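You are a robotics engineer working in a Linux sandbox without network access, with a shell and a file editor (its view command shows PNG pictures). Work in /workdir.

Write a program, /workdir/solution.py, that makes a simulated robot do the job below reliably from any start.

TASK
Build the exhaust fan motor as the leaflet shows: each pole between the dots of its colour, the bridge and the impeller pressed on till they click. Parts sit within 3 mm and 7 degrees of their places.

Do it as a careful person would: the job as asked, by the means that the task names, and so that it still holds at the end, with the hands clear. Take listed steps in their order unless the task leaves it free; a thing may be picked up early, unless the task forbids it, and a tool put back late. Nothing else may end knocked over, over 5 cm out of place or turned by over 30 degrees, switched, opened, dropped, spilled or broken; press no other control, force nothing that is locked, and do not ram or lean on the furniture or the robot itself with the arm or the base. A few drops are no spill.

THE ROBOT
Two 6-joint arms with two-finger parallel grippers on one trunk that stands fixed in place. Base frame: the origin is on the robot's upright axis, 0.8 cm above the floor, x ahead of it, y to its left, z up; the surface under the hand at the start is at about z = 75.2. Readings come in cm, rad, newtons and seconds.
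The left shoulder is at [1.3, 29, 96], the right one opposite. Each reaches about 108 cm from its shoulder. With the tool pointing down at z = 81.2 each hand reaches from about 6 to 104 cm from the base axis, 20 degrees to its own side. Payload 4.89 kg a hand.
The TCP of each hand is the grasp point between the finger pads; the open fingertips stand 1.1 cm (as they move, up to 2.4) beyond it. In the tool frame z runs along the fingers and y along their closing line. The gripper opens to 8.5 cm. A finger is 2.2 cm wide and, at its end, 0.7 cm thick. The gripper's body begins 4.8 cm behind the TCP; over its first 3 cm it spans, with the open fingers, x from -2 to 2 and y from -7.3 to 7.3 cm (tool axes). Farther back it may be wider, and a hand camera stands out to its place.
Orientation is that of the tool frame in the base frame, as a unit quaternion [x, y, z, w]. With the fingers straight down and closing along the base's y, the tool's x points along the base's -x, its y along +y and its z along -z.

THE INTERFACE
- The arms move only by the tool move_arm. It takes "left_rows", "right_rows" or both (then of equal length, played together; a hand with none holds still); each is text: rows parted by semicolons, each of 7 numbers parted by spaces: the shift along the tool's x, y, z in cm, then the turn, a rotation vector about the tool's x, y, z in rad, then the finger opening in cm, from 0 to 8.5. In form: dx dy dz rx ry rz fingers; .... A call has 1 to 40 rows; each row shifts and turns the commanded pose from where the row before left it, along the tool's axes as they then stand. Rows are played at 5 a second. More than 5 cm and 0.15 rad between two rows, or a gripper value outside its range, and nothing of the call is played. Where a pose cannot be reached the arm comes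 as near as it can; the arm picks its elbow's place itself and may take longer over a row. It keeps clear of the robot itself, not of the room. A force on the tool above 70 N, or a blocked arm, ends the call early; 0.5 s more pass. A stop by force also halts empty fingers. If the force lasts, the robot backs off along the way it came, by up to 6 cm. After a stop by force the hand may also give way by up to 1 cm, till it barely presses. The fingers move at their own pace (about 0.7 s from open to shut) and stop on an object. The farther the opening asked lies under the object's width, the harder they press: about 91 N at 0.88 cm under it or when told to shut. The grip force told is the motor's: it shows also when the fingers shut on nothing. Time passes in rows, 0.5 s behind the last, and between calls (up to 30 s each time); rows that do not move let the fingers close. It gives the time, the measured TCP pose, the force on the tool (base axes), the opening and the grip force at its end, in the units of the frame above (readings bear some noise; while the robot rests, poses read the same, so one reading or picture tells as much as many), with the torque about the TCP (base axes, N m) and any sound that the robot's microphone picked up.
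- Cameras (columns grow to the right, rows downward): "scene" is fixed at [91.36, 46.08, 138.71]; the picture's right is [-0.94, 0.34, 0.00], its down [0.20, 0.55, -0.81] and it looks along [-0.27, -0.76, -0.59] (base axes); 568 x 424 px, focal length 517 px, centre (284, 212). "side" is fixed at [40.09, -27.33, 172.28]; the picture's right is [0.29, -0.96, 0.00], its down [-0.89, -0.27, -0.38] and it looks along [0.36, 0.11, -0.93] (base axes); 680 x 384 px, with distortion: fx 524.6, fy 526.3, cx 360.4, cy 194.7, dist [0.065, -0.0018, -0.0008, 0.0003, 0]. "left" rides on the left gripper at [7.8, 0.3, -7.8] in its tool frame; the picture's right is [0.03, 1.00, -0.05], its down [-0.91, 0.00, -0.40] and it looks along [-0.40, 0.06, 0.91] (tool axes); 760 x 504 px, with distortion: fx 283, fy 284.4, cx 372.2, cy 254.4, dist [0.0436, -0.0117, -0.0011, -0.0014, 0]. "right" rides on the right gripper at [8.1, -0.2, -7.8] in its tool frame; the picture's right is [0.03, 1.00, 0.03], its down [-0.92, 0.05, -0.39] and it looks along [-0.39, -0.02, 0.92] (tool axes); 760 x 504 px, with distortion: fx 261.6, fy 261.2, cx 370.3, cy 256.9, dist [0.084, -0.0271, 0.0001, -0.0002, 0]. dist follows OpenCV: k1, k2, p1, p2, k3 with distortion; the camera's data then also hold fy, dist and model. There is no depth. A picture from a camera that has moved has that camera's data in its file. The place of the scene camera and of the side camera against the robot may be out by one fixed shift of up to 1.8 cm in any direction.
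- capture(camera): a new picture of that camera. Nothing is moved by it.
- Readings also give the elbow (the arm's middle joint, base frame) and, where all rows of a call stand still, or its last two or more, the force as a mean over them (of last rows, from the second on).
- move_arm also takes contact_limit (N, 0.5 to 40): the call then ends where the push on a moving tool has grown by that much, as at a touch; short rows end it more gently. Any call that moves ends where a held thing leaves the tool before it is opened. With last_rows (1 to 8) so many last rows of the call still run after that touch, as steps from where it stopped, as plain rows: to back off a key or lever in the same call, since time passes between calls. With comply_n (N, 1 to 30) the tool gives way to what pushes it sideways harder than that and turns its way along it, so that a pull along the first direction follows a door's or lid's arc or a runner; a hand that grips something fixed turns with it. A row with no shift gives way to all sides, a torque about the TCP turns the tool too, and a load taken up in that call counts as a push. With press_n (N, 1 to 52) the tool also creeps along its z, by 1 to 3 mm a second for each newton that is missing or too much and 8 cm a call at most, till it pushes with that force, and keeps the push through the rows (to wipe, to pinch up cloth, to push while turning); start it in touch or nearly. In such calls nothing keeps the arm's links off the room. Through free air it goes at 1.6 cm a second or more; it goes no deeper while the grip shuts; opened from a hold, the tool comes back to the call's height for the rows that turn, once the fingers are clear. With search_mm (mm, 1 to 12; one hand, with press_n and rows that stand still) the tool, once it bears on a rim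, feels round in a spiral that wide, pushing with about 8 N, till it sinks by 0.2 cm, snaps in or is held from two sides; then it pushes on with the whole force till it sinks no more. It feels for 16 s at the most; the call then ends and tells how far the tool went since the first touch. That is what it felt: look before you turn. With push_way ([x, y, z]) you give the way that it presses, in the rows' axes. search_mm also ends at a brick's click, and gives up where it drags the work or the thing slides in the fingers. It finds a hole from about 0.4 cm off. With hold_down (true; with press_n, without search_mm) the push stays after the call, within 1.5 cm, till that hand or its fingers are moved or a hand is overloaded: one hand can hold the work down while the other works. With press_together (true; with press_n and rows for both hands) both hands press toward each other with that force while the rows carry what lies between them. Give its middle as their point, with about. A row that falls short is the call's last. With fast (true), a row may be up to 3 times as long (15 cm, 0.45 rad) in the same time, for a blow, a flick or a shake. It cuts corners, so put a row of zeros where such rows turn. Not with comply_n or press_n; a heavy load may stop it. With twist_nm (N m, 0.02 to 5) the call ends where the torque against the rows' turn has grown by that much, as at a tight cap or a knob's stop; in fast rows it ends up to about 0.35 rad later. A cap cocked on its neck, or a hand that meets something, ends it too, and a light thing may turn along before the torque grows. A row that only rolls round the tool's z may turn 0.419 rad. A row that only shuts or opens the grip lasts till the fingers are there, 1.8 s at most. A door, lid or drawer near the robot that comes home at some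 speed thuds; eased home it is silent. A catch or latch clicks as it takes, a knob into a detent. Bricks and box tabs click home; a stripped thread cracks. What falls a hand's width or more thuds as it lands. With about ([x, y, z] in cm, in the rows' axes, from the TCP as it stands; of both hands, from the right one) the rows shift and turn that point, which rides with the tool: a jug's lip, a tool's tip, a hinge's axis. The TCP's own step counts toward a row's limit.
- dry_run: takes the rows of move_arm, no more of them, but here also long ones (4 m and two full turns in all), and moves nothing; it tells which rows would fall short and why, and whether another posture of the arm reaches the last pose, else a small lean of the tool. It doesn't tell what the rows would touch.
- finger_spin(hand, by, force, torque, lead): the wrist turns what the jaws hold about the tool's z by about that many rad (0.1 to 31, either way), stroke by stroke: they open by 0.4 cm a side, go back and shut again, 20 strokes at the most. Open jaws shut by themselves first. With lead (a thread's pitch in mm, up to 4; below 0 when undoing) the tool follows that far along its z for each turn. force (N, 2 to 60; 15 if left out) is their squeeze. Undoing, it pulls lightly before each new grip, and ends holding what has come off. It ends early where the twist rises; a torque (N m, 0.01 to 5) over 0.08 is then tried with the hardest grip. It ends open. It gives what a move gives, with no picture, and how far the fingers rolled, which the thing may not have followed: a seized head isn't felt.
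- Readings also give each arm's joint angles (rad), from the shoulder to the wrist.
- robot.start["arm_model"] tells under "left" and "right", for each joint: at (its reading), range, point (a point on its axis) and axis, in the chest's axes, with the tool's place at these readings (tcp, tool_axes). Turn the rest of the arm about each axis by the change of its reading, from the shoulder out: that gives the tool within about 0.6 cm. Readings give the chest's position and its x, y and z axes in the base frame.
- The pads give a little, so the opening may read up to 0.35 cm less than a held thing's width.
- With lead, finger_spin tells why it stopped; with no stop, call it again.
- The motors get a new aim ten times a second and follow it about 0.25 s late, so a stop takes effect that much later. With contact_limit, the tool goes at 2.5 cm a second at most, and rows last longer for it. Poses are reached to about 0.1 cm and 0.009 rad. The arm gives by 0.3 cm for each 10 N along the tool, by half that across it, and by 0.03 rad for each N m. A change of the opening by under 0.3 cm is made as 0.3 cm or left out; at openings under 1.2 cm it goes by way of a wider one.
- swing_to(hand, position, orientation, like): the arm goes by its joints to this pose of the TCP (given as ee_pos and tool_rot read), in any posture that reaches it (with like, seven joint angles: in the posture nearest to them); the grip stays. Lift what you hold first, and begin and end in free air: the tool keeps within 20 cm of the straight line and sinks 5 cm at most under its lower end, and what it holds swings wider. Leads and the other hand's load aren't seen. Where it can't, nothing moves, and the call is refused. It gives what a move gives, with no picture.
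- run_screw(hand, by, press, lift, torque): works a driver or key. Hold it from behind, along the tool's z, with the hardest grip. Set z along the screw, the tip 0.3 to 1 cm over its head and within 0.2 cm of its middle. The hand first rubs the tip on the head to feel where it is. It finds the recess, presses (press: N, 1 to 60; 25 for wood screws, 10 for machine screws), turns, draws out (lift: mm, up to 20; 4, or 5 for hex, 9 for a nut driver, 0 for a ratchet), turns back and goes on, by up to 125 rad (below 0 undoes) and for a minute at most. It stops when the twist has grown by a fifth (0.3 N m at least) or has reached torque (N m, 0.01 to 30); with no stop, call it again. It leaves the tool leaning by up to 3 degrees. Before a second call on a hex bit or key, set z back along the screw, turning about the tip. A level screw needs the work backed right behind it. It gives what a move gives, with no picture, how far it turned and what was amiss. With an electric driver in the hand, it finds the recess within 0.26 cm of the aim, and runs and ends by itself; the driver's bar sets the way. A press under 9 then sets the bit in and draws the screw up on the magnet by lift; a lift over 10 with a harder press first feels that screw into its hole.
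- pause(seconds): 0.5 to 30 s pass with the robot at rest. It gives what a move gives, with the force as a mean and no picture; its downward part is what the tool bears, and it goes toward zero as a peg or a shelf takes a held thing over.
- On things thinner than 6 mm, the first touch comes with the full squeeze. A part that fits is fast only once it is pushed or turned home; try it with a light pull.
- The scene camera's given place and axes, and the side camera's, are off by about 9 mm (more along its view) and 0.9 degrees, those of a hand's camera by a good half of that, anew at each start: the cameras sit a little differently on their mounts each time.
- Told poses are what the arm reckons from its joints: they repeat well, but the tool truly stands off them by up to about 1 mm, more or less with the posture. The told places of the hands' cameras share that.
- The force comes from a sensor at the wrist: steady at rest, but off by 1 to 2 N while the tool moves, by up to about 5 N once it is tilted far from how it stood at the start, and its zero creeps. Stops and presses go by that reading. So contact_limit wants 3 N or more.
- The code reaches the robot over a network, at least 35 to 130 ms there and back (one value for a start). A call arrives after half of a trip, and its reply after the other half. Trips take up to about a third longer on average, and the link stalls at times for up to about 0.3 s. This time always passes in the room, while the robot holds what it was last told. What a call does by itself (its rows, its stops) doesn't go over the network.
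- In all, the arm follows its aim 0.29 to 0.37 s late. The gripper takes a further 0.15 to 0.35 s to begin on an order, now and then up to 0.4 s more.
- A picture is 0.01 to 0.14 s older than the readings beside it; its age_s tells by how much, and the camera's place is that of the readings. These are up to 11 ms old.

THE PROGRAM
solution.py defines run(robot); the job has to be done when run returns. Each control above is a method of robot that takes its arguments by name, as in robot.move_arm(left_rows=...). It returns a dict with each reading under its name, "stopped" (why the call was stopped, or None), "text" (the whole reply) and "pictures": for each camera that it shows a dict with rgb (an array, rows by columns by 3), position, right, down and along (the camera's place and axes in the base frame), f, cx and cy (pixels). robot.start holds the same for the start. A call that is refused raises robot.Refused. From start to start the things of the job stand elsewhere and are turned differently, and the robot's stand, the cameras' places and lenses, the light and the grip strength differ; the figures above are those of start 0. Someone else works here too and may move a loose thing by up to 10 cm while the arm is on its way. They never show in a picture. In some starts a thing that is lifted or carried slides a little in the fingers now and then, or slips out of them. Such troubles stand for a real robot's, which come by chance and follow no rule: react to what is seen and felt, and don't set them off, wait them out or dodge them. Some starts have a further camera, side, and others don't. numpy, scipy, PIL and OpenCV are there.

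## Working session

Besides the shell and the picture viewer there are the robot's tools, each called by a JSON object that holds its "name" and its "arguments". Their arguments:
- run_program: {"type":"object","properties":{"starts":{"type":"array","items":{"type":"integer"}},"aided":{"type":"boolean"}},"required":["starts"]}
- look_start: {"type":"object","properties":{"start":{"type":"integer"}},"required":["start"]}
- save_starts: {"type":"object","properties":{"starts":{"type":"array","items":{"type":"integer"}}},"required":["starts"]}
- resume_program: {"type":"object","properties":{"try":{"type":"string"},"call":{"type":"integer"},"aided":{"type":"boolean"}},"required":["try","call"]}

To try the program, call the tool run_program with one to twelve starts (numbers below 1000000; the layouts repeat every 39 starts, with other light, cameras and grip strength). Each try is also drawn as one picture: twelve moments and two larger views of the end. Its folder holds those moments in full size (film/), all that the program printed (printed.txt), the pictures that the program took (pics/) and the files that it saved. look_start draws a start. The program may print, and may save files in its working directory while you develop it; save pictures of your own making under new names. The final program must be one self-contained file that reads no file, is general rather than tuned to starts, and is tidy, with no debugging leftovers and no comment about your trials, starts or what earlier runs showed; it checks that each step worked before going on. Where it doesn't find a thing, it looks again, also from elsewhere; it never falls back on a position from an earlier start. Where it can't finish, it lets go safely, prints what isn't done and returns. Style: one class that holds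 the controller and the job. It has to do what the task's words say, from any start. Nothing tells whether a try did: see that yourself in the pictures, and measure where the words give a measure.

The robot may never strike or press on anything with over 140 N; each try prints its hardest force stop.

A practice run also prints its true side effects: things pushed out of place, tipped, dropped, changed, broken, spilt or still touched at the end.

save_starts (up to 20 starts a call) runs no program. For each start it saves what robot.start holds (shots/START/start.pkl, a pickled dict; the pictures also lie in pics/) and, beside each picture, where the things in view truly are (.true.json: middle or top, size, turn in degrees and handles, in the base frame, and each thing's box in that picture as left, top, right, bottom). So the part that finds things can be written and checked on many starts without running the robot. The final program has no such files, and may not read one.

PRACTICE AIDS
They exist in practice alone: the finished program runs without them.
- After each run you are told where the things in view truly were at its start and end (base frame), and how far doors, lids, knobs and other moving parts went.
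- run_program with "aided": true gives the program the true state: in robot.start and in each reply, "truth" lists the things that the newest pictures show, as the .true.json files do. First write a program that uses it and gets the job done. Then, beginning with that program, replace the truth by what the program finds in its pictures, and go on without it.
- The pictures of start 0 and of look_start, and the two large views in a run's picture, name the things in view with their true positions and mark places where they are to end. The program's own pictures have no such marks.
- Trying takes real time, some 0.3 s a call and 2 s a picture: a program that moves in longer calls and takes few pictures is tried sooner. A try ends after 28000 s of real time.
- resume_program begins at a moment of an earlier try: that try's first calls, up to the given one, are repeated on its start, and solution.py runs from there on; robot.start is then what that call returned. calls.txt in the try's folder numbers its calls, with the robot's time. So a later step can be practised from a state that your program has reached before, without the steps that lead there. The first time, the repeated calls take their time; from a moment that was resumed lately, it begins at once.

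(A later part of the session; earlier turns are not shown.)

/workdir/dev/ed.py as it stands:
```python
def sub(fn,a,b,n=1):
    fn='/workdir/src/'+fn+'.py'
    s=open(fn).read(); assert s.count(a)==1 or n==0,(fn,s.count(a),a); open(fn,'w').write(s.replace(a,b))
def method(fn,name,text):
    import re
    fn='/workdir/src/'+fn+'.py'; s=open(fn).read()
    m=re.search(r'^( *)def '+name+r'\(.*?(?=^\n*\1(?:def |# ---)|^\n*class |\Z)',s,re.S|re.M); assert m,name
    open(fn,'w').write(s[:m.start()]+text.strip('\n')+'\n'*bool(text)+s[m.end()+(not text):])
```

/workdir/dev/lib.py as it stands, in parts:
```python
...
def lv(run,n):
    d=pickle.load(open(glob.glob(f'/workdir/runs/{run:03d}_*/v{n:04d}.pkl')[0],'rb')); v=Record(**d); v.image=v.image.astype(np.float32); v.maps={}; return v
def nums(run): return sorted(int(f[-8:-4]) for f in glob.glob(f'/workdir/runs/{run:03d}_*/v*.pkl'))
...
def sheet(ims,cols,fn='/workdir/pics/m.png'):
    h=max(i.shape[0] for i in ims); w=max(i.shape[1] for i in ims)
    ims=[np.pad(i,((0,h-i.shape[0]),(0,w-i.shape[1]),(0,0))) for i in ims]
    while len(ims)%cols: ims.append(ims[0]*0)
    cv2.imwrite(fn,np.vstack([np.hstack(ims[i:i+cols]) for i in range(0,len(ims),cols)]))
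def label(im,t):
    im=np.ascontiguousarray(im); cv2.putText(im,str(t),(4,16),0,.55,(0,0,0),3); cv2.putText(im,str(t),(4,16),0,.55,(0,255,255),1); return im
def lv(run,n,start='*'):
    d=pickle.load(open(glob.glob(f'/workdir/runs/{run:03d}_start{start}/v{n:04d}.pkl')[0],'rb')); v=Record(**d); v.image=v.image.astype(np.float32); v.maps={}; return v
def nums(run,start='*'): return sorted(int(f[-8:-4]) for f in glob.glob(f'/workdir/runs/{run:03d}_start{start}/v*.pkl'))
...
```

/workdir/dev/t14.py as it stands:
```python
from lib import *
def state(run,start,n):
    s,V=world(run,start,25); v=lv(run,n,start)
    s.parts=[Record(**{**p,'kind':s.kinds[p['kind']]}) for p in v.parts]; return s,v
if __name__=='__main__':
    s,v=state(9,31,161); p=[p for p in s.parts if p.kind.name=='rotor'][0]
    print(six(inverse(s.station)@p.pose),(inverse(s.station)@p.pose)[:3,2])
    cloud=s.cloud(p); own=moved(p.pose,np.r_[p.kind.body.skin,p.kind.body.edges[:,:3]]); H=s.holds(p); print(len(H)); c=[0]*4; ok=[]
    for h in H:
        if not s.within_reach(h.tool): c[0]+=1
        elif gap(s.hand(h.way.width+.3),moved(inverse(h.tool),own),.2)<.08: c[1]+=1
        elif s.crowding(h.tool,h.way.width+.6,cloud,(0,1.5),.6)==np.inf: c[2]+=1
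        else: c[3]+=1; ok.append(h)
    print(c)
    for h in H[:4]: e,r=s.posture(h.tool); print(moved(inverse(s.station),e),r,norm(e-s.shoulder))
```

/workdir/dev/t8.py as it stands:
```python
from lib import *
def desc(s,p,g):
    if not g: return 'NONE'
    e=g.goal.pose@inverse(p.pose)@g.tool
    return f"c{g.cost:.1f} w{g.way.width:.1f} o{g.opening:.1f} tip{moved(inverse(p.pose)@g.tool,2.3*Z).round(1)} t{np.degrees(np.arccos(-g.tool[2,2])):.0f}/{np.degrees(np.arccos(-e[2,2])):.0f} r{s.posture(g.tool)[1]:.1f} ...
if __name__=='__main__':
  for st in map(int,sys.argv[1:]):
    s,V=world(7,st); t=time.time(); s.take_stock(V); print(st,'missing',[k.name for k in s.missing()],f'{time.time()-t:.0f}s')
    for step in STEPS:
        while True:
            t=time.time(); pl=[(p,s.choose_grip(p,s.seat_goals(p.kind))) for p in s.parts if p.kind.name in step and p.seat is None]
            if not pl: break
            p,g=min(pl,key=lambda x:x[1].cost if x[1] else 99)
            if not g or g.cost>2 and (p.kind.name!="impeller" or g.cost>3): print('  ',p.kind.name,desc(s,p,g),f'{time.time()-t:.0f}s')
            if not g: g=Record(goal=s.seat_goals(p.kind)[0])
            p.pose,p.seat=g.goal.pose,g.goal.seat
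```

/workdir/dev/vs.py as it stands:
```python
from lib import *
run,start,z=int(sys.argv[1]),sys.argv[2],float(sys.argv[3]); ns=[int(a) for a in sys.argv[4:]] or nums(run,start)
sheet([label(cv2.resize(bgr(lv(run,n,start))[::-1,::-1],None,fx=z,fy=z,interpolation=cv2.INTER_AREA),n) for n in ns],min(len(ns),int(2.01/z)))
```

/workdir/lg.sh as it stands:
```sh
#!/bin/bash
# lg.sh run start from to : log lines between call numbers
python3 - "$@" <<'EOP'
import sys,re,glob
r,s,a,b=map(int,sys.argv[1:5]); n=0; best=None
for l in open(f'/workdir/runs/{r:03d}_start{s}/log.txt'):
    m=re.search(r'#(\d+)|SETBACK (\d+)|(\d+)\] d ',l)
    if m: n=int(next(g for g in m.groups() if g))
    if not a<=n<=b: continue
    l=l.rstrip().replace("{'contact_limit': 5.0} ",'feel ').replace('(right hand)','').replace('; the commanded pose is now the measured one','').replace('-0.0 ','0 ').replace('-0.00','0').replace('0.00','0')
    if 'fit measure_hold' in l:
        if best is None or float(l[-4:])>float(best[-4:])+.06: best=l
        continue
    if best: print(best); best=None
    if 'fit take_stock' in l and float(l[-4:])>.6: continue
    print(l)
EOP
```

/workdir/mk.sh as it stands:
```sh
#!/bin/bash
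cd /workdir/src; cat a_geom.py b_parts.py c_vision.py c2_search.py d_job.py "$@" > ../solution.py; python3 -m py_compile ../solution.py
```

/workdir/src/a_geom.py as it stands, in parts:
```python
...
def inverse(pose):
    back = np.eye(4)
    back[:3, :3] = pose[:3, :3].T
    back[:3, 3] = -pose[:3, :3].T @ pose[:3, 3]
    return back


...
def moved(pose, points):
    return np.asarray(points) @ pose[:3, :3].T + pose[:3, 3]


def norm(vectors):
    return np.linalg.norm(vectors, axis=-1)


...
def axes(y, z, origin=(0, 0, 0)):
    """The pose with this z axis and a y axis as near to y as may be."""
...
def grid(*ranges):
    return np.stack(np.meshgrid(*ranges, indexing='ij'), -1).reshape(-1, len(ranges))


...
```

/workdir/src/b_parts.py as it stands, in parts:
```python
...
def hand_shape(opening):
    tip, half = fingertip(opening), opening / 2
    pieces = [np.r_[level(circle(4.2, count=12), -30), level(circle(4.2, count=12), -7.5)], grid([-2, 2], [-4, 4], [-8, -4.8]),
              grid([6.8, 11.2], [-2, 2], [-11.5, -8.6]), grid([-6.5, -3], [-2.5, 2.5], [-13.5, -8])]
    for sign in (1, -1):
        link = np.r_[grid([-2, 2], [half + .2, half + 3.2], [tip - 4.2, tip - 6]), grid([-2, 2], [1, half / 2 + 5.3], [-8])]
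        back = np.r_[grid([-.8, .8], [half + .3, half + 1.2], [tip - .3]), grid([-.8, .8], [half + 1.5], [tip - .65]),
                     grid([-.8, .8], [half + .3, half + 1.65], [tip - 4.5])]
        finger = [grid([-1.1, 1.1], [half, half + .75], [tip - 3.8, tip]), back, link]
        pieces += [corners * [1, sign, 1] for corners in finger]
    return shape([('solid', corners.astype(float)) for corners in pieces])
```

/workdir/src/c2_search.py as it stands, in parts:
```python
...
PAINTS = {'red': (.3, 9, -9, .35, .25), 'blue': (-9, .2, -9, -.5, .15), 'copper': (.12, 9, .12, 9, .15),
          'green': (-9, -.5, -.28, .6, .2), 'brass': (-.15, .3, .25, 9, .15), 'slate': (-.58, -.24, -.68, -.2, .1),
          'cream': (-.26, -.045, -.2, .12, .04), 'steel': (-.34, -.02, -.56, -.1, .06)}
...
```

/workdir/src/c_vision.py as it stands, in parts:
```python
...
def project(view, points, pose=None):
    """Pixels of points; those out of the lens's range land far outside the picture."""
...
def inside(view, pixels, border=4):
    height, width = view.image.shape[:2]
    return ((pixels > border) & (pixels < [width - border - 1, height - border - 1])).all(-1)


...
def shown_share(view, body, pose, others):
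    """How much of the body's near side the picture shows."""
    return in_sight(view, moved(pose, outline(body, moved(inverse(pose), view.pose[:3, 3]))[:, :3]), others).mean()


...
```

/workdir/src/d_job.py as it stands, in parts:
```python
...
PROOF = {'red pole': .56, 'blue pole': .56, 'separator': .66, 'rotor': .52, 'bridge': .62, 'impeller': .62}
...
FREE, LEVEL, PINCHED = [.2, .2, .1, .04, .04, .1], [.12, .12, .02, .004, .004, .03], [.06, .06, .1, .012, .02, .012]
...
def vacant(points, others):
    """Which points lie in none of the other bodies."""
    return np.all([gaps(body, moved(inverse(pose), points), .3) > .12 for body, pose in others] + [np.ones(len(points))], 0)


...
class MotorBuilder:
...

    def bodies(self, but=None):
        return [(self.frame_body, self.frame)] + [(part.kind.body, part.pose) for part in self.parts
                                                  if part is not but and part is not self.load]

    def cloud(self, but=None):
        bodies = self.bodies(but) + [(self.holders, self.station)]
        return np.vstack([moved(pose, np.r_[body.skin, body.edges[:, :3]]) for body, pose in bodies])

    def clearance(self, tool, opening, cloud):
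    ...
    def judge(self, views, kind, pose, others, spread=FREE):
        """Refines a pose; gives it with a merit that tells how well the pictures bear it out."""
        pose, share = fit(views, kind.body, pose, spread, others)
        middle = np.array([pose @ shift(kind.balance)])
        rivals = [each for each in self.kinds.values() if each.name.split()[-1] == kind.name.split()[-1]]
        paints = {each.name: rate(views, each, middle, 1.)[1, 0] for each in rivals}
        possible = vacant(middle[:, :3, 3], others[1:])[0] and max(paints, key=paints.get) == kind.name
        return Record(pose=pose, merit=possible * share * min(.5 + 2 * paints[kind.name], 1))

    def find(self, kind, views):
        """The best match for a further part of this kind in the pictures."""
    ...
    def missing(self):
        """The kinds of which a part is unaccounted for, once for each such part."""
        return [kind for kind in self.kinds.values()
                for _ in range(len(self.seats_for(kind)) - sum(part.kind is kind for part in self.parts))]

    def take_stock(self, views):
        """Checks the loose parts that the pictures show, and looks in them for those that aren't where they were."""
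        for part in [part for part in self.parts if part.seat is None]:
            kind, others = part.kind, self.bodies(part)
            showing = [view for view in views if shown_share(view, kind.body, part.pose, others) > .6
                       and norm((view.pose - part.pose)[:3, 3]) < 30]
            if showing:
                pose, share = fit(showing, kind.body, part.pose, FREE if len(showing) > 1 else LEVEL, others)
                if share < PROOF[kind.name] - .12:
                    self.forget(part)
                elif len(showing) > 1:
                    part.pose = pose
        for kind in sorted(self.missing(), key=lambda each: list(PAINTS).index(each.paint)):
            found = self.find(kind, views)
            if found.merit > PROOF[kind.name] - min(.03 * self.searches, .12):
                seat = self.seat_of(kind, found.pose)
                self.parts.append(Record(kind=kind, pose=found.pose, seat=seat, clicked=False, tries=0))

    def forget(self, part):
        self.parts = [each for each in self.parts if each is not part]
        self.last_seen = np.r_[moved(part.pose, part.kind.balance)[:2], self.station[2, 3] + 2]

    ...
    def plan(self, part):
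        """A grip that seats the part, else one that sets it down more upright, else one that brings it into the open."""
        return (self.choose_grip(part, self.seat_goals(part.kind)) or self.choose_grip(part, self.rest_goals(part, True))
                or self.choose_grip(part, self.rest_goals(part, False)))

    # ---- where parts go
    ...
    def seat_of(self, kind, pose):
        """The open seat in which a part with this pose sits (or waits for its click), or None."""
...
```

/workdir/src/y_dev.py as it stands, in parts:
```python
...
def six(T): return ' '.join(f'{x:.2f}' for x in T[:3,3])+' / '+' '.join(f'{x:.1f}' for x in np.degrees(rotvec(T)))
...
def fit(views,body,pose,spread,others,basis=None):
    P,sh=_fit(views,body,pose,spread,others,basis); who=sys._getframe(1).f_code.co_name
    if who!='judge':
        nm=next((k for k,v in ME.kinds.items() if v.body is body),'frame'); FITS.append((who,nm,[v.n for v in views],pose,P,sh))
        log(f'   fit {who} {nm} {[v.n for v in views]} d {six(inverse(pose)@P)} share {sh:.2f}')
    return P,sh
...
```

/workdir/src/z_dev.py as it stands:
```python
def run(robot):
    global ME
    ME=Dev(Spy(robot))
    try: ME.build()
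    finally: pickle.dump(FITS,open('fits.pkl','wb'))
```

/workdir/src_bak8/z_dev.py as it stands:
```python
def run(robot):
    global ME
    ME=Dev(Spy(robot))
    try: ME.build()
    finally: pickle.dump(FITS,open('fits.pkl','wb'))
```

View /workdir/pics/m.png

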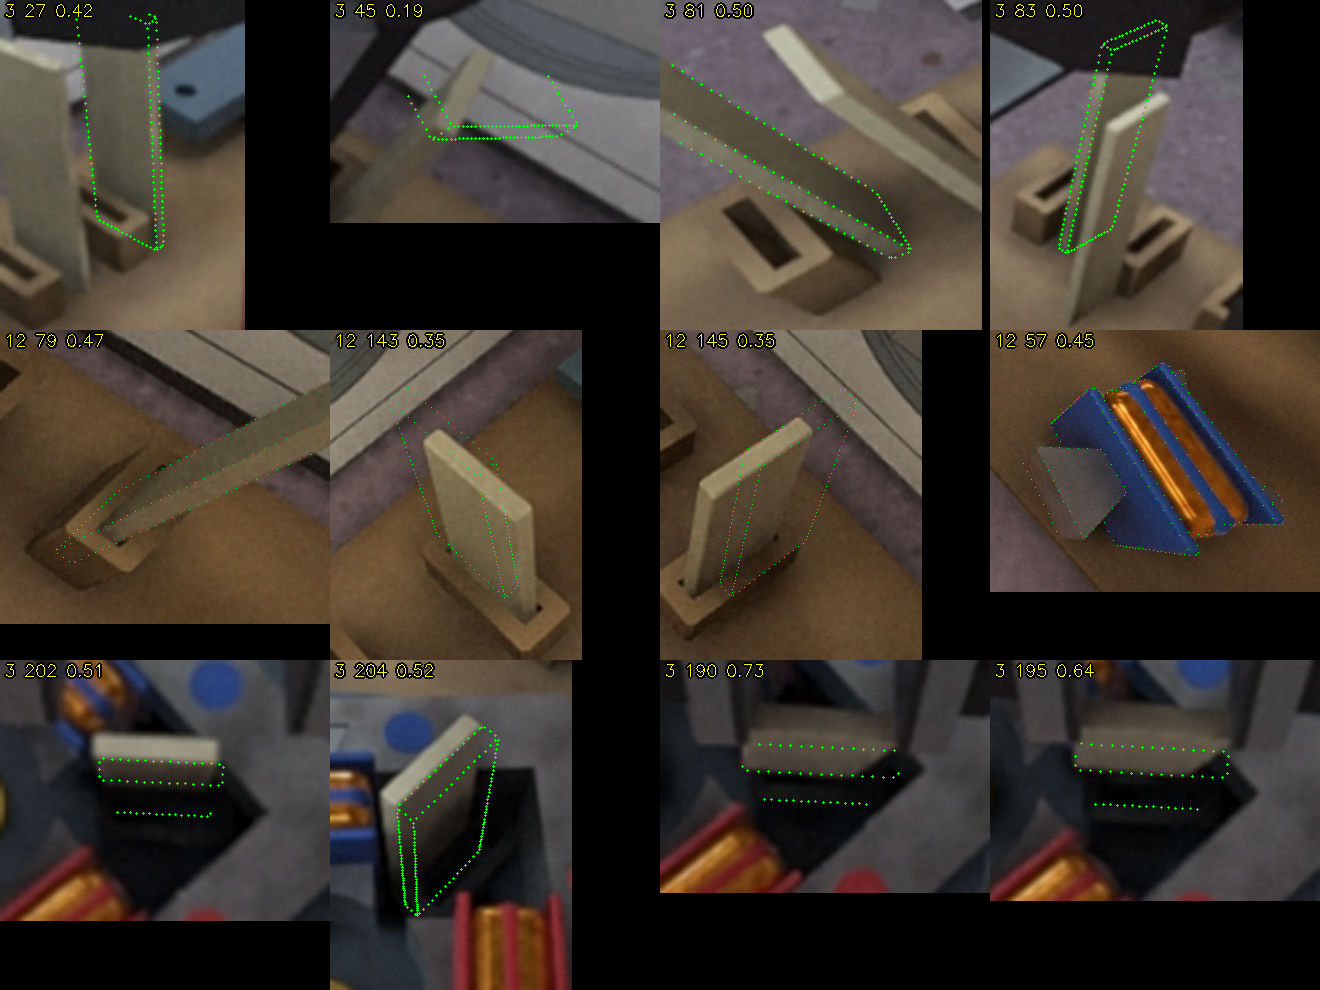

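```bash
cd /workdir/dev && cat > t18.py <<'E'
from lib import *
ims=[]
for start,n in ((3,21),(3,27),(3,31),(3,124),(12,143),(31,155)):
    v=lv(9,n,start); im=np.ascontiguousarray(np.clip((v.image[...,::-1]/255)**.6*255,0,255).astype(np.uint8)); w=v.state['right_grip_width']
    for piece in hand_shape(w).solids[4:]:
        cv2.polylines(im,[cv2.convexHull(project(v,moved(v.tool,piece.corners)).astype(np.int32))],True,(0,255,0))
    ims.append(label(cv2.resize(im[::-1,::-1][:250],None,fx=.66,fy=.66,interpolation=cv2.INTER_AREA),w))
sheet(ims,3)
E
python3 t18.py
```

```text
(no output)
```

View /workdir/pics/m.png

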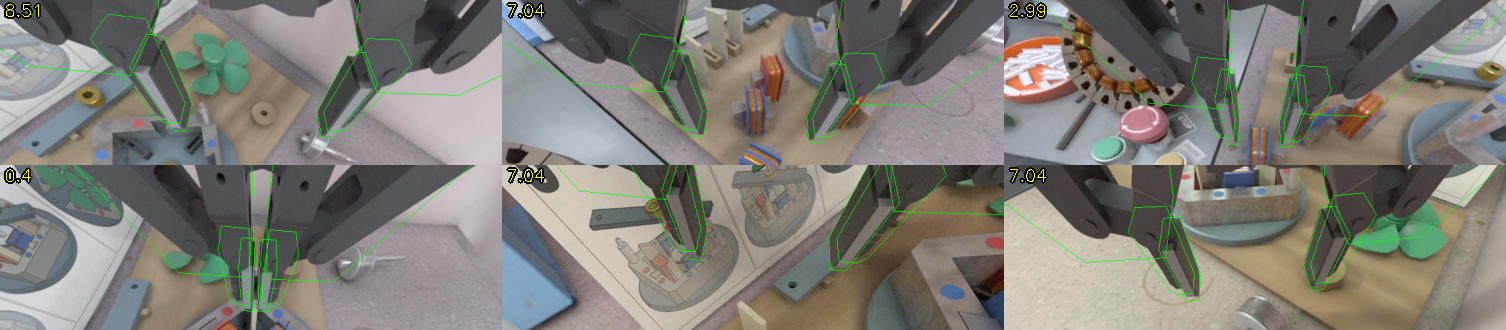

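```bash
cd /workdir/dev && python3 - <<'E'
from ed import *
J='d_job'
sub('b_parts',"""        link = np.r_[grid([-2, 2], [half + .2, half + 3.2], [tip - 4.2, tip - 6]), grid([-2, 2], [1, half / 2 + 5.3], [-8])]
""","""        link = np.r_[grid([-2, 2], [min(half + .2, .62 * half + .45), half + 3.2], [tip - 4.2, tip - 6]),
                     grid([-2, 2], [.6, half / 2 + 5.3], [-8])]
""")
method(J,'bodies','''
    def bodies(self, but=None):
        """The frame, the holders and the parts that are not in the hand, each with its pose."""
        parts = [(part.kind.body, part.pose) for part in self.parts if part is not but and part is not self.load]
        return [(self.frame_body, self.frame), (self.holders, self.station)] + parts
''')
method(J,'cloud','''
    def cloud(self, but=None):
        return np.vstack([moved(pose, np.r_[body.skin, body.edges[:, :3]]) for body, pose in self.bodies(but)])
''')
sub(J,"""        possible = vacant(middle[:, :3, 3], others[1:])[0] and max(paints, key=paints.get) == kind.name
        return Record(pose=pose, merit=possible * share * min(.5 + 2 * paints[kind.name], 1))
""","""        possible = vacant(middle[:, :3, 3], others[2:])[0] and max(paints, key=paints.get) == kind.name
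        shown = sum(shown_share(view, kind.body, pose, others) for view in views)
        return Record(pose=pose, merit=possible * share * min(.5 + 2 * paints[kind.name], 1) * min(shown / 1.45, 1))
""")
method(J,'take_stock','''
    def take_stock(self, views):
        """Checks the loose parts that the pictures show, and looks in them for those that aren't where they were."""
        for part in [part for part in self.parts if part.seat is None]:
            kind, others = part.kind, self.bodies(part)
            showing = [view for view in views if norm((view.pose - part.pose)[:3, 3]) < 30
                       and inside(view, project(view, moved(part.pose, kind.body.corners))).all()
                       and shown_share(view, kind.body, part.pose, others) > .55]
            if showing:
                twice = len(showing) > 1
                pose, share = fit(showing, kind.body, part.pose, FREE if twice else LEVEL, others)
                if share < PROOF[kind.name] - (.14 if twice else .22):
                    self.forget(part)
                elif twice:
                    part.pose = pose
        for kind in sorted(self.missing(), key=lambda each: list(PAINTS).index(each.paint)):
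            found = self.find(kind, views)
            if found.merit > PROOF[kind.name] - min(.03 * self.searches, .12):
                seat = self.seat_of(kind, found.pose)
                self.parts.append(Record(kind=kind, pose=found.pose, seat=seat, clicked=False, tries=0))
''')
sub(J,'''else one that brings it into the open."""
''','''else one that brings it into the open."""
        if not part.kind.folds and abs(part.pose[2, 2]) < .9:
            part.pose = axes(np.cross(part.pose[:3, 2], Z), part.pose[:3, 2], part.pose[:3, 3])
''')
E
cat > t19.py <<'E'
from t14 import *
from t8 import desc
s,v=state(9,31,161); p=[p for p in s.parts if p.kind.name=='rotor'][0]
for i in range(3):
    t=time.time(); g=s.plan(p); print(desc(s,p,g),g.goal.seat,six(inverse(s.station)@g.goal.pose),g.goal.pose[:3,2],time.time()-t); p.pose=g.goal.pose
    if g.goal.seat is not None: break
E
python3 t19.py
```

```text
c9.8 w1.0 o2.2 tip[-0.2  0.   5.6] t0/2 r-0.6/1.7 None [-19.073   7.228   1.325  -1.228  -1.197  -1.228] [0. 1. 0.] 6.272965669631958
c3.3 w1.0 o2.2 tip[-0.4  0.   5.6] t54/36 r-0.8/-0.2 0 [-0.001 -0.     0.616 -0.002 -0.001  3.142] [-0.001 -0.001  1.   ] 3.779033660888672
```

```bash
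cd /workdir; ./mk.sh y_dev.py z_dev.py; sed -n 150,156p runs/009_start31/calls.txt | cut -c1-80
```

```text
150 433.9 s move_arm
151 435.4 s move_arm
152 437.3 s move_arm
153 437.4 s capture
154 449.5 s move_arm
155 449.6 s capture
156 453.9 s move_arm
```

{"name": "resume_program", "arguments": {"try": "009_start31", "call": 153, "aided": true}}

```text
start 31: the program ran to its end; ended at 681 s after 95 calls; force stops 0; side effects: none; picture: runs/010_start31/film.png
truly, at the start (base frame, cm): red wound pole middle [67.6, -20.7, 78.6], turned -84.0 degrees; fibre separator middle [77.1, -11.5, 79.1], turned -178.0 degrees; blue wound pole middle [66.8, -13.2, 78.6], turned -19.0 degrees; fibre separator middle [73.5, -18.2, 79.1], turned 172.0 degrees; red wound pole middle [58.3, -22.9, 78.6], turned -77.0 degrees; fibre separator middle [75.5, -20.5, 79.1], turned -179.0 degrees; blue wound pole middle [55.9, -15.8, 78.6], turned 54.0 degrees; fibre separator middle [75.7, -22.5, 79.1], turned -170.0 degrees; cage rotor middle [47.2, -51.3, 77.9], turned 92.0 degrees; bearing bridge middle [77.4, -37.9, 78.2], turned -89.0 degrees; green impeller middle [70.5, -54.3, 78.1], turned -179.0 degrees; slot liner middle [83.4, 2.7, 96.0], turned -101.0 degrees; slot liner middle [83.0, 7.7, 96.0], turned -89.0 degrees; right emergency stop head middle [60.1, -2.5, 78.0], turned to -0.0 degrees (shut 0.0, open 45.0); right emergency stop middle [60.1, -2.5, 77.6], slid to -0.0 (shut 0.0, open 0.5); rusty wound stator middle [66.2, 1.3, 81.7], turned -157.0 degrees
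truly, at the end (base frame, cm): red wound pole middle [66.4, -39.2, 79.8], turned -44.0 degrees; fibre separator middle [63.5, -41.0, 80.3], turned 91.0 degrees; blue wound pole middle [60.5, -39.3, 79.8], turned -133.0 degrees; fibre separator middle [63.3, -31.4, 80.3], turned 91.0 degrees; red wound pole middle [60.3, -33.3, 79.8], turned 136.0 degrees; fibre separator middle [58.6, -36.3, 80.3], turned 2.0 degrees; blue wound pole middle [66.4, -33.1, 79.8], turned 47.0 degrees; fibre separator middle [68.2, -36.1, 80.3], turned -179.0 degrees; cage rotor middle [63.4, -36.2, 82.1], turned -116.0 degrees; bearing bridge middle [63.4, -36.2, 84.2], turned -89.0 degrees; green impeller middle [63.4, -36.4, 86.8], turned -95.0 degrees; motor frame middle [63.4, -36.2, 80.5], turned -89.0 degrees; exhaust fan board middle [66.7, -36.1, 76.8], turned -89.0 degrees; right pause button middle [57.2, -5.6, 76.7], slid to -0.0 (shut 0.0, open 0.4); right emergency stop head middle [60.1, -2.5, 78.0], turned to -0.0 degrees (shut 0.0, open 45.0); right emergency stop middle [60.1, -2.5, 77.6], slid to -0.0 (shut 0.0, open 0.5)
truly, parts that move: right emergency stop head turns from 0 (shut) to 45 (open) degrees: -0 at the start, -0 to -0 on the way, -0 at the end; right emergency stop slides from 0 (shut) to 5 (open) mm: -0 at the start, -0 to -0 on the way, -0 at the end; right start button slides from 0 (shut) to 4 (open) mm: -0 at the start, -0 to -0 on the way, -0 at the end; right pause button slides from 0 (shut) to 4 (open) mm: -0 at the start, -0 to -0 on the way, -0 at the end
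The motor is built.
```

```bash
cd /workdir; grep "find" runs/010_start31/log.txt | cut -c1-100;  ./sm.sh 10 31
```

```text
   find red pole in 12: -2.67 2.69 1.18 / -1.1 0.6 134.7 merit 0.70 15s
   find red pole in 12: 2.72 -2.74 1.26 / 0.1 -1.6 -45.3 merit 0.66 14s
   find blue pole in 12: 2.74 2.66 1.19 / -0.6 -0.0 45.1 merit 0.74 15s
   find blue pole in 12: -2.62 -2.73 1.15 / -0.2 -1.2 -135.0 merit 0.70 15s
   find impeller in 12: 6.87 -18.28 0.02 / -0.1 0.1 36.1 merit 0.77 2s
   find bridge in 12: 13.96 -2.05 0.81 / 0.2 0.0 -180.0 merit 0.82 2s
   find separator in 12: 4.84 0.03 1.19 / -0.3 -0.1 -0.1 merit 0.91 12s
   find separator in 12: -4.79 -0.01 1.13 / -0.5 -0.2 0.3 merit 0.89 11s
   find separator in 12: 0.02 4.82 6.32 / 127.2 -127.1 0.1 merit 0.88 11s
   find separator in 12: -0.05 -4.78 1.21 / -0.0 -0.2 -90.0 merit 0.86 11s
   find rotor in 12: -11.65 -14.58 1.32 / 1.0 -91.5 1.0 merit 0.64 7s
   fit take_stock rotor [27, 29] d 0 -0.01 0.04 / -0.3 0.0 0.0 share 0.52
== take rotor #29 from -11.69 -14.59 1.32 / 0.7 -91.5 0.7 seat None c9.8 w1.03 o2.2 tip[-0.2  0.   5.6] t0/1 r-0.6/1.7
   fit take rotor [31] d 0 0 -0.04 / -0.6 0 0.0 share 0.49
   hold rotor [36] [0.44, 0.39, 0.23, 0.21, 0.17, 0.17, 0.26]
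   fit take_stock rotor [42, 44] d -0.11 0.35 0.10 / 2.1 1.0 0.0 share 0.54
== take rotor #44 from -18.68 7.35 1.23 / -68.3 -68.7 -69.5 seat 0 c3.3 w1.03 o2.2 tip[-0.6 -0.   5.6] t36/53 r-1.1/-0.2
   fit take rotor [46] d 0 0.03 0.03 / -0.3 0.0 0 share 0.44
   hold rotor [51] [0.5, 0.57, 0.52, 0.52, 0.49, 0.44, 0.42, 0.35, 0.36, 0.32, 0.34, 0.38, 0.32]
   hold bridge [67] [0.77, 0.87, 0.83, 0.37, 0.34, 0.31, 0.34]
  #71 t631.1 {'press_n': 20} at [63.42, -36.22, 85.75] off 0 F [-5.1, -0.7, 19.6] g 2.62 51.1 ['heard: snap']
   hold impeller [86] [0.75, 0.78, 0.34, 0.2, 0.23, 0.27, 0.26]
  #90 t672.4 {'press_n': 20} at [62.86, -36.27, 89.11] off 0 F [-2.3, 0.3, 19.3] g 3.46 36.6 ['heard: snap']
```

{"name": "run_program", "arguments": {"starts": [35,24,18,29,10], "aided": true}}

```text
start 35: the program ran to its end; ended at 500 s after 212 calls; force stops 0; side effects: none; picture: runs/011_start35/film.png
truly, at the start (base frame, cm): red wound pole middle [61.5, -12.1, 79.2], turned 62.0 degrees; fibre separator middle [78.3, -10.3, 79.7], turned -175.0 degrees; blue wound pole middle [66.1, -12.3, 79.2], turned -128.0 degrees; fibre separator middle [78.0, -12.5, 79.7], turned -176.0 degrees; red wound pole middle [61.4, -22.4, 79.2], turned 165.0 degrees; fibre separator middle [78.5, -16.5, 79.7], turned -170.0 degrees; blue wound pole middle [69.0, -20.9, 79.2], turned 103.0 degrees; fibre separator middle [80.3, -22.4, 79.7], turned -177.0 degrees; cage rotor middle [60.1, -49.6, 82.1], turned -179.0 degrees; bearing bridge middle [81.9, -34.8, 78.7], turned -85.0 degrees; green impeller middle [76.1, -51.5, 78.6], turned -175.0 degrees; motor frame middle [67.9, -33.9, 81.0], turned -85.0 degrees; right emergency stop head middle [62.6, -0.5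, 78.6], turned to -0.0 degrees (shut 0.0, open 45.0); right pause button middle [59.9, -3.7, 77.2], slid to -0.0 (shut 0.0, open 0.4); right emergency stop middle [62.6, -0.5, 78.2], slid to -0.0 (shut 0.0, open 0.5); right start button middle [59.8, 2.1, 77.2], slid to -0.0 (shut 0.0, open 0.4)
truly, at the end (base frame, cm): red wound pole middle [64.7, -31.2, 80.4], turned 140.0 degrees; fibre separator middle [63.1, -34.4, 80.9], turned 5.0 degrees; blue wound pole middle [65.1, -37.1, 80.4], turned -128.0 degrees; fibre separator middle [72.7, -33.5, 80.9], turned -175.0 degrees; red wound pole middle [71.1, -36.7, 80.4], turned -40.0 degrees; fibre separator middle [68.3, -38.7, 80.9], turned 95.0 degrees; blue wound pole middle [70.6, -30.7, 80.4], turned 50.0 degrees; fibre separator middle [67.5, -29.2, 80.9], turned 95.0 degrees; cage rotor middle [67.9, -34.0, 82.7], turned -169.0 degrees; bearing bridge middle [67.9, -33.9, 84.7], turned -85.0 degrees; green impeller middle [67.9, -34.1, 87.3], turned -91.0 degrees; motor frame middle [67.9, -33.9, 81.0], turned -85.0 degrees; exhaust fan board middle [71.1, -33.7, 77.4], turned -85.0 degrees; right pause button middle [59.9, -3.7, 77.2], slid to -0.0 (shut 0.0, open 0.4); right emergency stop head middle [62.6, -0.5, 78.6], turned to -0.0 degrees (shut 0.0, open 45.0); right emergency stop middle [62.6, -0.5, 78.2], slid to -0.0 (shut 0.0, open 0.5)
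truly, parts that move: right emergency stop head turns from 0 (shut) to 45 (open) degrees: -0 at the start, -0 to -0 on the way, -0 at the end; right pause button slides from 0 (shut) to 4 (open) mm: -0 at the start, -0 to -0 on the way, -0 at the end; right emergency stop slides from 0 (shut) to 5 (open) mm: -0 at the start, -0 to -0 on the way, -0 at the end; right start button slides from 0 (shut) to 4 (open) mm: -0 at the start, -0 to -0 on the way, -0 at the end
The motor is built.

start 24: the program ran to its end; ended at 480 s after 221 calls; force stops 0; side effects: none; picture: runs/011_start24/film.png
truly, at the start (base frame, cm): red wound pole middle [58.3, -13.5, 78.8], turned 140.0 degrees; fibre separator middle [77.8, -9.8, 79.3], turned -165.0 degrees; blue wound pole middle [61.5, -19.4, 78.8], turned 79.0 degrees; fibre separator middle [79.4, -12.9, 79.3], turned -163.0 degrees; red wound pole middle [68.9, -12.7, 78.8], turned 150.0 degrees; fibre separator middle [75.9, -17.0, 79.3], turned -177.0 degrees; blue wound pole middle [66.2, -17.7, 78.8], turned 52.0 degrees; fibre separator middle [77.3, -20.7, 79.3], turned -174.0 degrees; cage rotor middle [64.1, -49.5, 81.8], turned -175.0 degrees; bearing bridge middle [81.0, -34.6, 78.5], turned -85.0 degrees; green impeller middle [75.4, -50.8, 78.4], turned -175.0 degrees; right emergency stop head middle [62.0, -0.4, 78.4], turned to -0.0 degrees (shut 0.0, open 45.0); right emergency stop middle [62.0, -0.4, 78.0], slid to -0.0 (shut 0.0, open 0.5); right pause button middle [59.3, -3.7, 77.0], slid to -0.0 (shut 0.0, open 0.4); right start button middle [59.3, 2.1, 77.0], slid to -0.0 (shut 0.0, open 0.4); small green screwdriver middle [54.6, 10.1, 82.6], turned 167.0 degrees
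truly, at the end (base frame, cm): red wound pole middle [64.4, -31.2, 80.0], turned 140.0 degrees; fibre separator middle [67.9, -38.4, 80.5], turned 95.0 degrees; blue wound pole middle [70.1, -30.7, 80.0], turned 50.0 degrees; fibre separator middle [62.9, -34.2, 80.5], turned -175.0 degrees; red wound pole middle [70.7, -36.5, 80.0], turned -40.0 degrees; fibre separator middle [72.2, -33.4, 80.5], turned -175.0 degrees; blue wound pole middle [64.9, -36.9, 80.0], turned -130.0 degrees; fibre separator middle [67.1, -29.3, 80.5], turned 95.0 degrees; cage rotor middle [67.5, -33.9, 82.2], turned -87.0 degrees; bearing bridge middle [67.5, -33.8, 84.2], turned -85.0 degrees; green impeller middle [67.5, -34.0, 86.7], turned -91.0 degrees; motor frame middle [67.5, -33.8, 80.6], turned -85.0 degrees; exhaust fan board middle [70.6, -33.6, 77.1], turned -85.0 degrees; small green screwdriver middle [54.6, 10.1, 82.6], turned 167.0 degrees; right pause button middle [59.3, -3.7, 77.0], slid to -0.0 (shut 0.0, open 0.4); wound stator middle [64.6, 34.1, 90.1], turned 136.0 degrees
truly, parts that move: right emergency stop head turns from 0 (shut) to 45 (open) degrees: -0 at the start, -0 to -0 on the way, -0 at the end; right emergency stop slides from 0 (shut) to 5 (open) mm: -0 at the start, -0 to -0 on the way, -0 at the end; right pause button slides from 0 (shut) to 4 (open) mm: -0 at the start, -0 to -0 on the way, -0 at the end; right start button slides from 0 (shut) to 4 (open) mm: -0 at the start, -0 to -0 on the way, -0 at the end
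The motor is built.

start 18: the program ran to its end; ended at 574 s after 262 calls; force stops 0; side effects: none; picture: runs/011_start18/film.png
truly, at the start (base frame, cm): red wound pole middle [75.5, -23.6, 79.2], turned 10.0 degrees; fibre separator middle [83.6, -11.8, 79.7], turned 180.0 degrees; blue wound pole middle [68.7, -23.7, 79.2], turned -109.0 degrees; fibre separator middle [83.3, -18.2, 79.7], turned -169.0 degrees; red wound pole middle [74.9, -13.6, 79.2], turned -155.0 degrees; fibre separator middle [83.2, -21.7, 79.7], turned -168.0 degrees; blue wound pole middle [69.6, -15.6, 79.2], turned -135.0 degrees; fibre separator middle [85.3, -24.7, 79.7], turned 177.0 degrees; cage rotor middle [62.1, -51.1, 81.1], turned 124.0 degrees; bearing bridge middle [87.6, -36.5, 78.8], turned -86.0 degrees; green impeller middle [81.9, -52.5, 78.7], turned -176.0 degrees; right emergency stop head middle [69.1, -2.1, 78.8], turned to -0.0 degrees (shut 0.0, open 45.0); right start button middle [66.3, 0.5, 77.4], slid to -0.0 (shut 0.0, open 0.4); right emergency stop middle [69.1, -2.1, 78.3], slid to -0.0 (shut 0.0, open 0.5); right pause button middle [66.4, -5.3, 77.4], slid to -0.0 (shut 0.0, open 0.4); small green screwdriver middle [61.2, 15.8, 77.2], turned 81.0 degrees
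truly, at the end (base frame, cm): red wound pole middle [71.2, -32.9, 80.4], turned 140.0 degrees; fibre separator middle [78.7, -35.2, 80.9], turned -176.0 degrees; blue wound pole middle [71.6, -38.6, 80.4], turned -131.0 degrees; fibre separator middle [74.6, -40.2, 80.9], turned 94.0 degrees; red wound pole middle [77.3, -38.3, 80.4], turned -40.0 degrees; fibre separator middle [73.9, -31.0, 80.9], turned 94.0 degrees; blue wound pole middle [76.8, -32.4, 80.4], turned 50.0 degrees; fibre separator middle [69.6, -35.9, 80.9], turned -176.0 degrees; cage rotor middle [74.3, -35.6, 82.6], turned 159.0 degrees; bearing bridge middle [74.2, -35.6, 84.5], turned -86.0 degrees; green impeller middle [74.3, -35.7, 87.1], turned -91.0 degrees; motor frame middle [74.2, -35.6, 81.0], turned -86.0 degrees; exhaust fan board middle [77.3, -35.3, 77.5], turned -86.0 degrees; right pause button middle [66.4, -5.3, 77.4], slid to -0.0 (shut 0.0, open 0.4); right emergency stop head middle [69.1, -2.1, 78.8], turned to -0.0 degrees (shut 0.0, open 45.0); right emergency stop middle [69.1, -2.1, 78.3], slid to -0.0 (shut 0.0, open 0.5)
truly, parts that move: right emergency stop head turns from 0 (shut) to 45 (open) degrees: -0 at the start, -0 to -0 on the way, -0 at the end; right start button slides from 0 (shut) to 4 (open) mm: -0 at the start, -0 to -0 on the way, -0 at the end; right emergency stop slides from 0 (shut) to 5 (open) mm: -0 at the start, -0 to -0 on the way, -0 at the end; right pause button slides from 0 (shut) to 4 (open) mm: -0 at the start, -0 to -0 on the way, -0 at the end
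Setback: the red pole slipped out of the fingers.
  at call 72
Setback: the separator slipped out of the fingers.
  at call 170
The motor is built.

start 29: the program ran to its end; ended at 471 s after 218 calls; force stops 0; side effects: none; picture: runs/011_start29/film.png
truly, at the start (base frame, cm): red wound pole middle [70.3, -34.9, 78.8], turned 3.0 degrees; fibre separator middle [82.8, -24.2, 79.3], turned -176.0 degrees; blue wound pole middle [64.2, -29.8, 78.8], turned 115.0 degrees; fibre separator middle [84.0, -28.0, 79.3], turned -180.0 degrees; red wound pole middle [64.9, -24.3, 78.8], turned 16.0 degrees; fibre separator middle [83.5, -31.3, 79.3], turned 180.0 degrees; blue wound pole middle [71.7, -26.1, 78.8], turned -126.0 degrees; fibre separator middle [81.9, -37.3, 79.3], turned 179.0 degrees; cage rotor middle [54.8, -50.0, 80.8], turned 169.0 degrees; bearing bridge middle [83.1, -50.3, 78.4], turned -92.0 degrees; green impeller middle [75.2, -66.2, 78.3], turned 178.0 degrees; small green screwdriver middle [65.4, 1.8, 76.7], turned 63.0 degrees; right start button middle [65.9, -10.9, 76.8], slid to -0.0 (shut 0.0, open 0.4); right pause button middle [65.2, -16.6, 76.8], slid to -0.0 (shut 0.0, open 0.4); right emergency stop head middle [68.3, -13.8, 78.2], turned to -0.0 degrees (shut 0.0, open 45.0); right emergency stop middle [68.3, -13.8, 77.8], slid to -0.0 (shut 0.0, open 0.5)
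truly, at the end (base frame, cm): red wound pole middle [72.2, -50.8, 80.0], turned -47.0 degrees; fibre separator middle [69.1, -52.4, 80.6], turned 88.0 degrees; blue wound pole middle [72.4, -44.8, 80.0], turned 43.0 degrees; fibre separator middle [69.5, -42.8, 80.6], turned 87.0 degrees; red wound pole middle [66.4, -44.5, 80.0], turned 133.0 degrees; fibre separator middle [74.1, -47.9, 80.6], turned 178.0 degrees; blue wound pole middle [66.1, -50.5, 80.0], turned -137.0 degrees; fibre separator middle [64.4, -47.4, 80.6], turned 178.0 degrees; cage rotor middle [69.3, -47.7, 82.3], turned 108.0 degrees; bearing bridge middle [69.3, -47.6, 84.4], turned -92.0 degrees; green impeller middle [69.3, -47.9, 87.1], turned -98.0 degrees; motor frame middle [69.3, -47.6, 80.7], turned -92.0 degrees; exhaust fan board middle [72.5, -47.8, 77.0], turned -92.0 degrees; right pause button middle [65.2, -16.6, 76.8], slid to -0.0 (shut 0.0, open 0.4); right emergency stop head middle [68.3, -13.8, 78.2], turned to -0.0 degrees (shut 0.0, open 45.0); right emergency stop middle [68.3, -13.8, 77.8], slid to -0.0 (shut 0.0, open 0.5)
truly, parts that move: right start button slides from 0 (shut) to 4 (open) mm: -0 at the start, -0 to -0 on the way, -0 at the end; right pause button slides from 0 (shut) to 4 (open) mm: -0 at the start, -0 to -0 on the way, -0 at the end; right emergency stop head turns from 0 (shut) to 45 (open) degrees: -0 at the start, -0 to -0 on the way, -0 at the end; right emergency stop slides from 0 (shut) to 5 (open) mm: -0 at the start, -0 to -0 on the way, -0 at the end
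The motor is built.

start 10: the program ran to its end; ended at 837 s after 372 calls; force stops 0; side effects: none; picture: runs/011_start10/film.png
truly, at the start (base frame, cm): red wound pole middle [67.6, -14.5, 79.7], turned 35.0 degrees; fibre separator middle [84.9, -5.0, 80.2], turned -164.0 degrees; blue wound pole middle [76.2, -8.8, 79.7], turned 133.0 degrees; fibre separator middle [86.4, -8.4, 80.2], turned -162.0 degrees; red wound pole middle [74.8, -17.0, 79.7], turned 18.0 degrees; fibre separator middle [84.6, -12.2, 80.2], turned -178.0 degrees; blue wound pole middle [67.9, -9.7, 79.7], turned 96.0 degrees; fibre separator middle [85.5, -17.2, 80.2], turned -177.0 degrees; cage rotor middle [59.9, -41.0, 81.7], turned 56.0 degrees; bearing bridge middle [87.6, -30.9, 79.3], turned -87.0 degrees; green impeller middle [81.2, -47.3, 79.2], turned -177.0 degrees; right pause button middle [66.8, 1.0, 77.8], slid to -0.0 (shut 0.0, open 0.4); right emergency stop head middle [69.6, 4.1, 79.1], turned to -0.0 degrees (shut 0.0, open 45.0); right emergency stop middle [69.6, 4.1, 78.7], slid to -0.0 (shut 0.0, open 0.5); right start button middle [66.9, 6.8, 77.8], slid to -0.0 (shut 0.0, open 0.4); rusty wound stator middle [75.6, 8.1, 82.8], turned -156.0 degrees
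truly, at the end (base frame, cm): red wound pole middle [70.5, -26.7, 80.9], turned 138.0 degrees; fibre separator middle [73.8, -34.3, 81.4], turned 93.0 degrees; blue wound pole middle [76.4, -26.3, 80.9], turned 48.0 degrees; fibre separator middle [78.5, -29.3, 81.4], turned -177.0 degrees; red wound pole middle [76.8, -32.4, 80.9], turned -42.0 degrees; fibre separator middle [68.8, -29.8, 81.4], turned -177.0 degrees; blue wound pole middle [70.8, -32.7, 80.9], turned -132.0 degrees; fibre separator middle [73.4, -24.7, 81.4], turned -87.0 degrees; cage rotor middle [73.6, -29.5, 83.2], turned 87.0 degrees; bearing bridge middle [73.6, -29.5, 85.3], turned -87.0 degrees; green impeller middle [81.2, -47.3, 79.2], turned -177.0 degrees; motor frame middle [73.6, -29.5, 81.5], turned -87.0 degrees; exhaust fan board middle [76.9, -29.3, 77.9], turned -87.0 degrees; right pause button middle [66.8, 1.0, 77.8], slid to -0.0 (shut 0.0, open 0.4); right emergency stop head middle [69.6, 4.1, 79.1], turned to -0.0 degrees (shut 0.0, open 45.0); right emergency stop middle [69.6, 4.1, 78.7], slid to -0.0 (shut 0.0, open 0.5)
truly, parts that move: right pause button slides from 0 (shut) to 4 (open) mm: -0 at the start, -0 to -0 on the way, -0 at the end; right emergency stop head turns from 0 (shut) to 45 (open) degrees: -0 at the start, -0 to -0 on the way, -0 at the end; right emergency stop slides from 0 (shut) to 5 (open) mm: -0 at the start, -0 to -0 on the way, -0 at the end; right start button slides from 0 (shut) to 4 (open) mm: -0 at the start, -0 to -0 on the way, -0 at the end
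Setback: the bridge is no longer where it was.
  at call 209
Setback: no further bridge was found.
  at call 229
Setback: no further bridge was found.
  at call 249
Setback: no further bridge was found.
  at call 269
Setback: no further bridge was found.
  at call 289
Setback: no further bridge was found.
  at call 309
Setback: no further bridge was found.
  at call 329
Setback: no further bridge was found.
  at call 349
Setback: no further bridge was found.
  at call 369
Stopped: a step could not be finished.
Not done: 1 x bridge not in place; 1 x impeller not in place.
```

```bash
cd /workdir; for s in 35 24 18 29; do echo "--- $s"; ./sm.sh 11 $s | grep -v "snap" | cut -c1-150; done; echo; ./sm.sh 11 10 0 185;  ./lg.sh 11 10 186 230 | cut -c1-160; cd dev;  python3 vs.py 11 10 .5 $(python3 -c "
from lib import *
print(*[n for n in nums(11,10) if 192<n<210])")
```

```text
--- 35
   hold separator [100] [0.78, 0.83, 0.53, 0.51, 0.57, 0.47, 0.48]
   hold separator [116] [0.45, 0.52, 0.46, 0.43, 0.45, 0.46, 0.5]
== take separator #125 from 12.51 22.68 -0.02 / -0.2 -0.3 -0.7 seat 2 c5.0 w2.25 o3.4 tip[ 0.  -0.   4.6] t0/0 r-1.4/1.4
--- 24
   fit take_stock separator [95, 97] d 0.11 0.06 -0.02 / 0.7 -1.3 -0.7 share 0.56
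--- 18
   fit take_stock separator [29] d 0.02 0.03 0 / 0.0 0.0 0.4 share 0.33
   find separator in 2: 14.79 24.36 1.09 / 12.4 -89.4 12.5 merit 0.54 2s
   find separator in 3: 11.12 22.94 -0.02 / -0.1 0.2 175.1 merit 0.94 1s
   hold red pole [58] [0.58, 0.55, 0.67, 0.65, 0.47, 0.46, 0.43]
  #72 t178.7 {} at [75.05, -23.76, 84.37] off 0 F [0.6, -0.5, 0.3] g 1.15 0.2 ['stopped in row 4 : the held thing left the tool']
!! SETBACK 72 the red pole slipped out of the fingers
   find red pole in 3: 1.67 11.66 0.04 / -0.5 -0.5 5.4 merit 0.79 2s
   hold separator [155] [0.9, 0.93, 0.63, 0.5, 0.5, 0.5, 0.5]
  #170 t372.9 {} at [80.96, -24.66, 91.94] off 0 F [0.1, -0.4, 1.1] g 0.0 58.5 ['stopped in row 6 : the held thing left the tool']
!! SETBACK 170 the separator slipped out of the fingers
   find separator in 3: 3.01 19.53 1.04 / 125.0 -2.1 126.4 merit 0.94 1s
== take separator #182 from 3.02 19.54 1.08 / 125.6 -2.7 126.2 seat None c8.8 w0.39 o1.6 tip[0.  0.  3.8] t36/54 r0.1/-0.3
   hold separator [189] [0.74, 0.49, 0.36, 0.36, 0.32, 0.27, 0.37, 0.9, 0.49, 0.5, 0.52, 0.43, 0.52]
   fit line_up frame [189] d 0 0 0 / 0.0 0.0 0.0 share 0
   hold separator [204] [0.79, 0.89, 0.48, 0.53, 0.5, 0.44, 0.47]
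--- 29
   fit take_stock separator [43, 45] d 0 -0.02 0.05 / 0.3 0.4 -1.3 share 0.56
   fit take_stock rotor [155, 157] d 0.04 -0.01 -0.01 / 0.2 -0.1 0.0 share 0.57

   find red pole in 12: -5.62 15.03 -0.02 / 0.2 -0.2 31.9 merit 0.60 36s
   find blue pole in 12: 3.91 20.23 0 / 0.3 -0.7 130.9 merit 0.58 46s
   hold blue pole [36] [0.48, 0.49, 0.42, 0.37, 0.34, 0.31, 0.29]
   fit take_stock red pole [49] d -0.02 -0.01 0 / 0.0 0 0.7 share 0.51
   fit check_seated blue pole [101] d 0.07 -0.02 0 / 0.2 -0.7 -0.1 share 0.52
   fit take separator [111] d -0.01 0.04 0 / 0.0 0 -0.4 share 0.47
   fit take separator [143] d -0.03 0.02 0 / 0.0 0 -0.2 share 0.56
   fit take rotor [175] d -0.01 -0.01 0 / 0.0 0 0.0 share 0.52
== take bridge #189 from 13.91 -2.04 0.79 / 1.0 0.1 -179.9 seat 0 c1.2 w2.66 o3.9 tip[ 0.   0.  -0.1] t1/0 r1.5/1.5
   fit take bridge [191] d 0 0.02 0 / 0.0 0 -0.1 share 0.87
  #192 t407.8 feel at [87.57, -30.89, 80.68] off 0.06 F [-0.1, -0.2, 0.6] g 3.89 0.0 []
  held 2.64 37.9
   fit measure_hold bridge [196] d -0.01 0.02 0.04 / -0.1 0 -0.1 share 0.80
   fit line_up frame [196] d -0.01 0.01 0 / 0.0 0.0 0 share 0.83
  #198 t422.5 feel at [73.59, -29.48, 86.7] off 0 F [0.1, 0.3, 0.5] g 2.64 37.4 ["stopped in row 32 : CONTACT"]
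   err -0.04 -0.01 0.11 / -0.1 0.6 0.0
  #199 t424.4 {'press_n': 10} at [73.63, -29.49, 86.69] off 0 F [0.5, -0.3, 7.6] g 2.64 38.1 []
  #200 t426.4 {'press_n': 20} at [73.64, -29.5, 86.68] off 0 F [-1.6, -0.2, 18.6] g 2.64 37.3 []
  #201 t428.3 {'press_n': 30} at [73.67, -29.48, 86.03] off 0 F [-2.6, -0.1, 23.4] g 2.64 36.4 []
  #202 t430.2 {'press_n': 2} at [73.6, -29.48, 86.09] off 0 F [0.0, 0.4, 1.3] g 2.64 44.9 []
   fit check_seated bridge [205] d -0.04 -0.02 0.02 / -0.6 0.5 0.2 share 0.50
   fit take_stock bridge [207, 209] d -0.11 0.09 0.16 / 1.8 1.0 -0.3 share 0.36
   find bridge in 2: -0.68 -0.17 9.20 / -165.4 -3.1 -28.1 merit 0.39 3s
  seated None 0.05 0.04 -0.48 / 0.9 1.1 -179.8
!! SETBACK 209 the bridge is no longer where it was
   find bridge in 3: 0.01 -0.71 7.36 / -0.8 179.6 3.9 merit 0.38 3s
   find bridge in 9: -0.01 -0.73 7.45 / -0.2 179.3 0.4 merit 0.43 8s
!! SETBACK 229 no further bridge was found
   find bridge in 3: 0.02 0.71 7.33 / 0.5 169.5 -6.0 merit 0.39 4s
```

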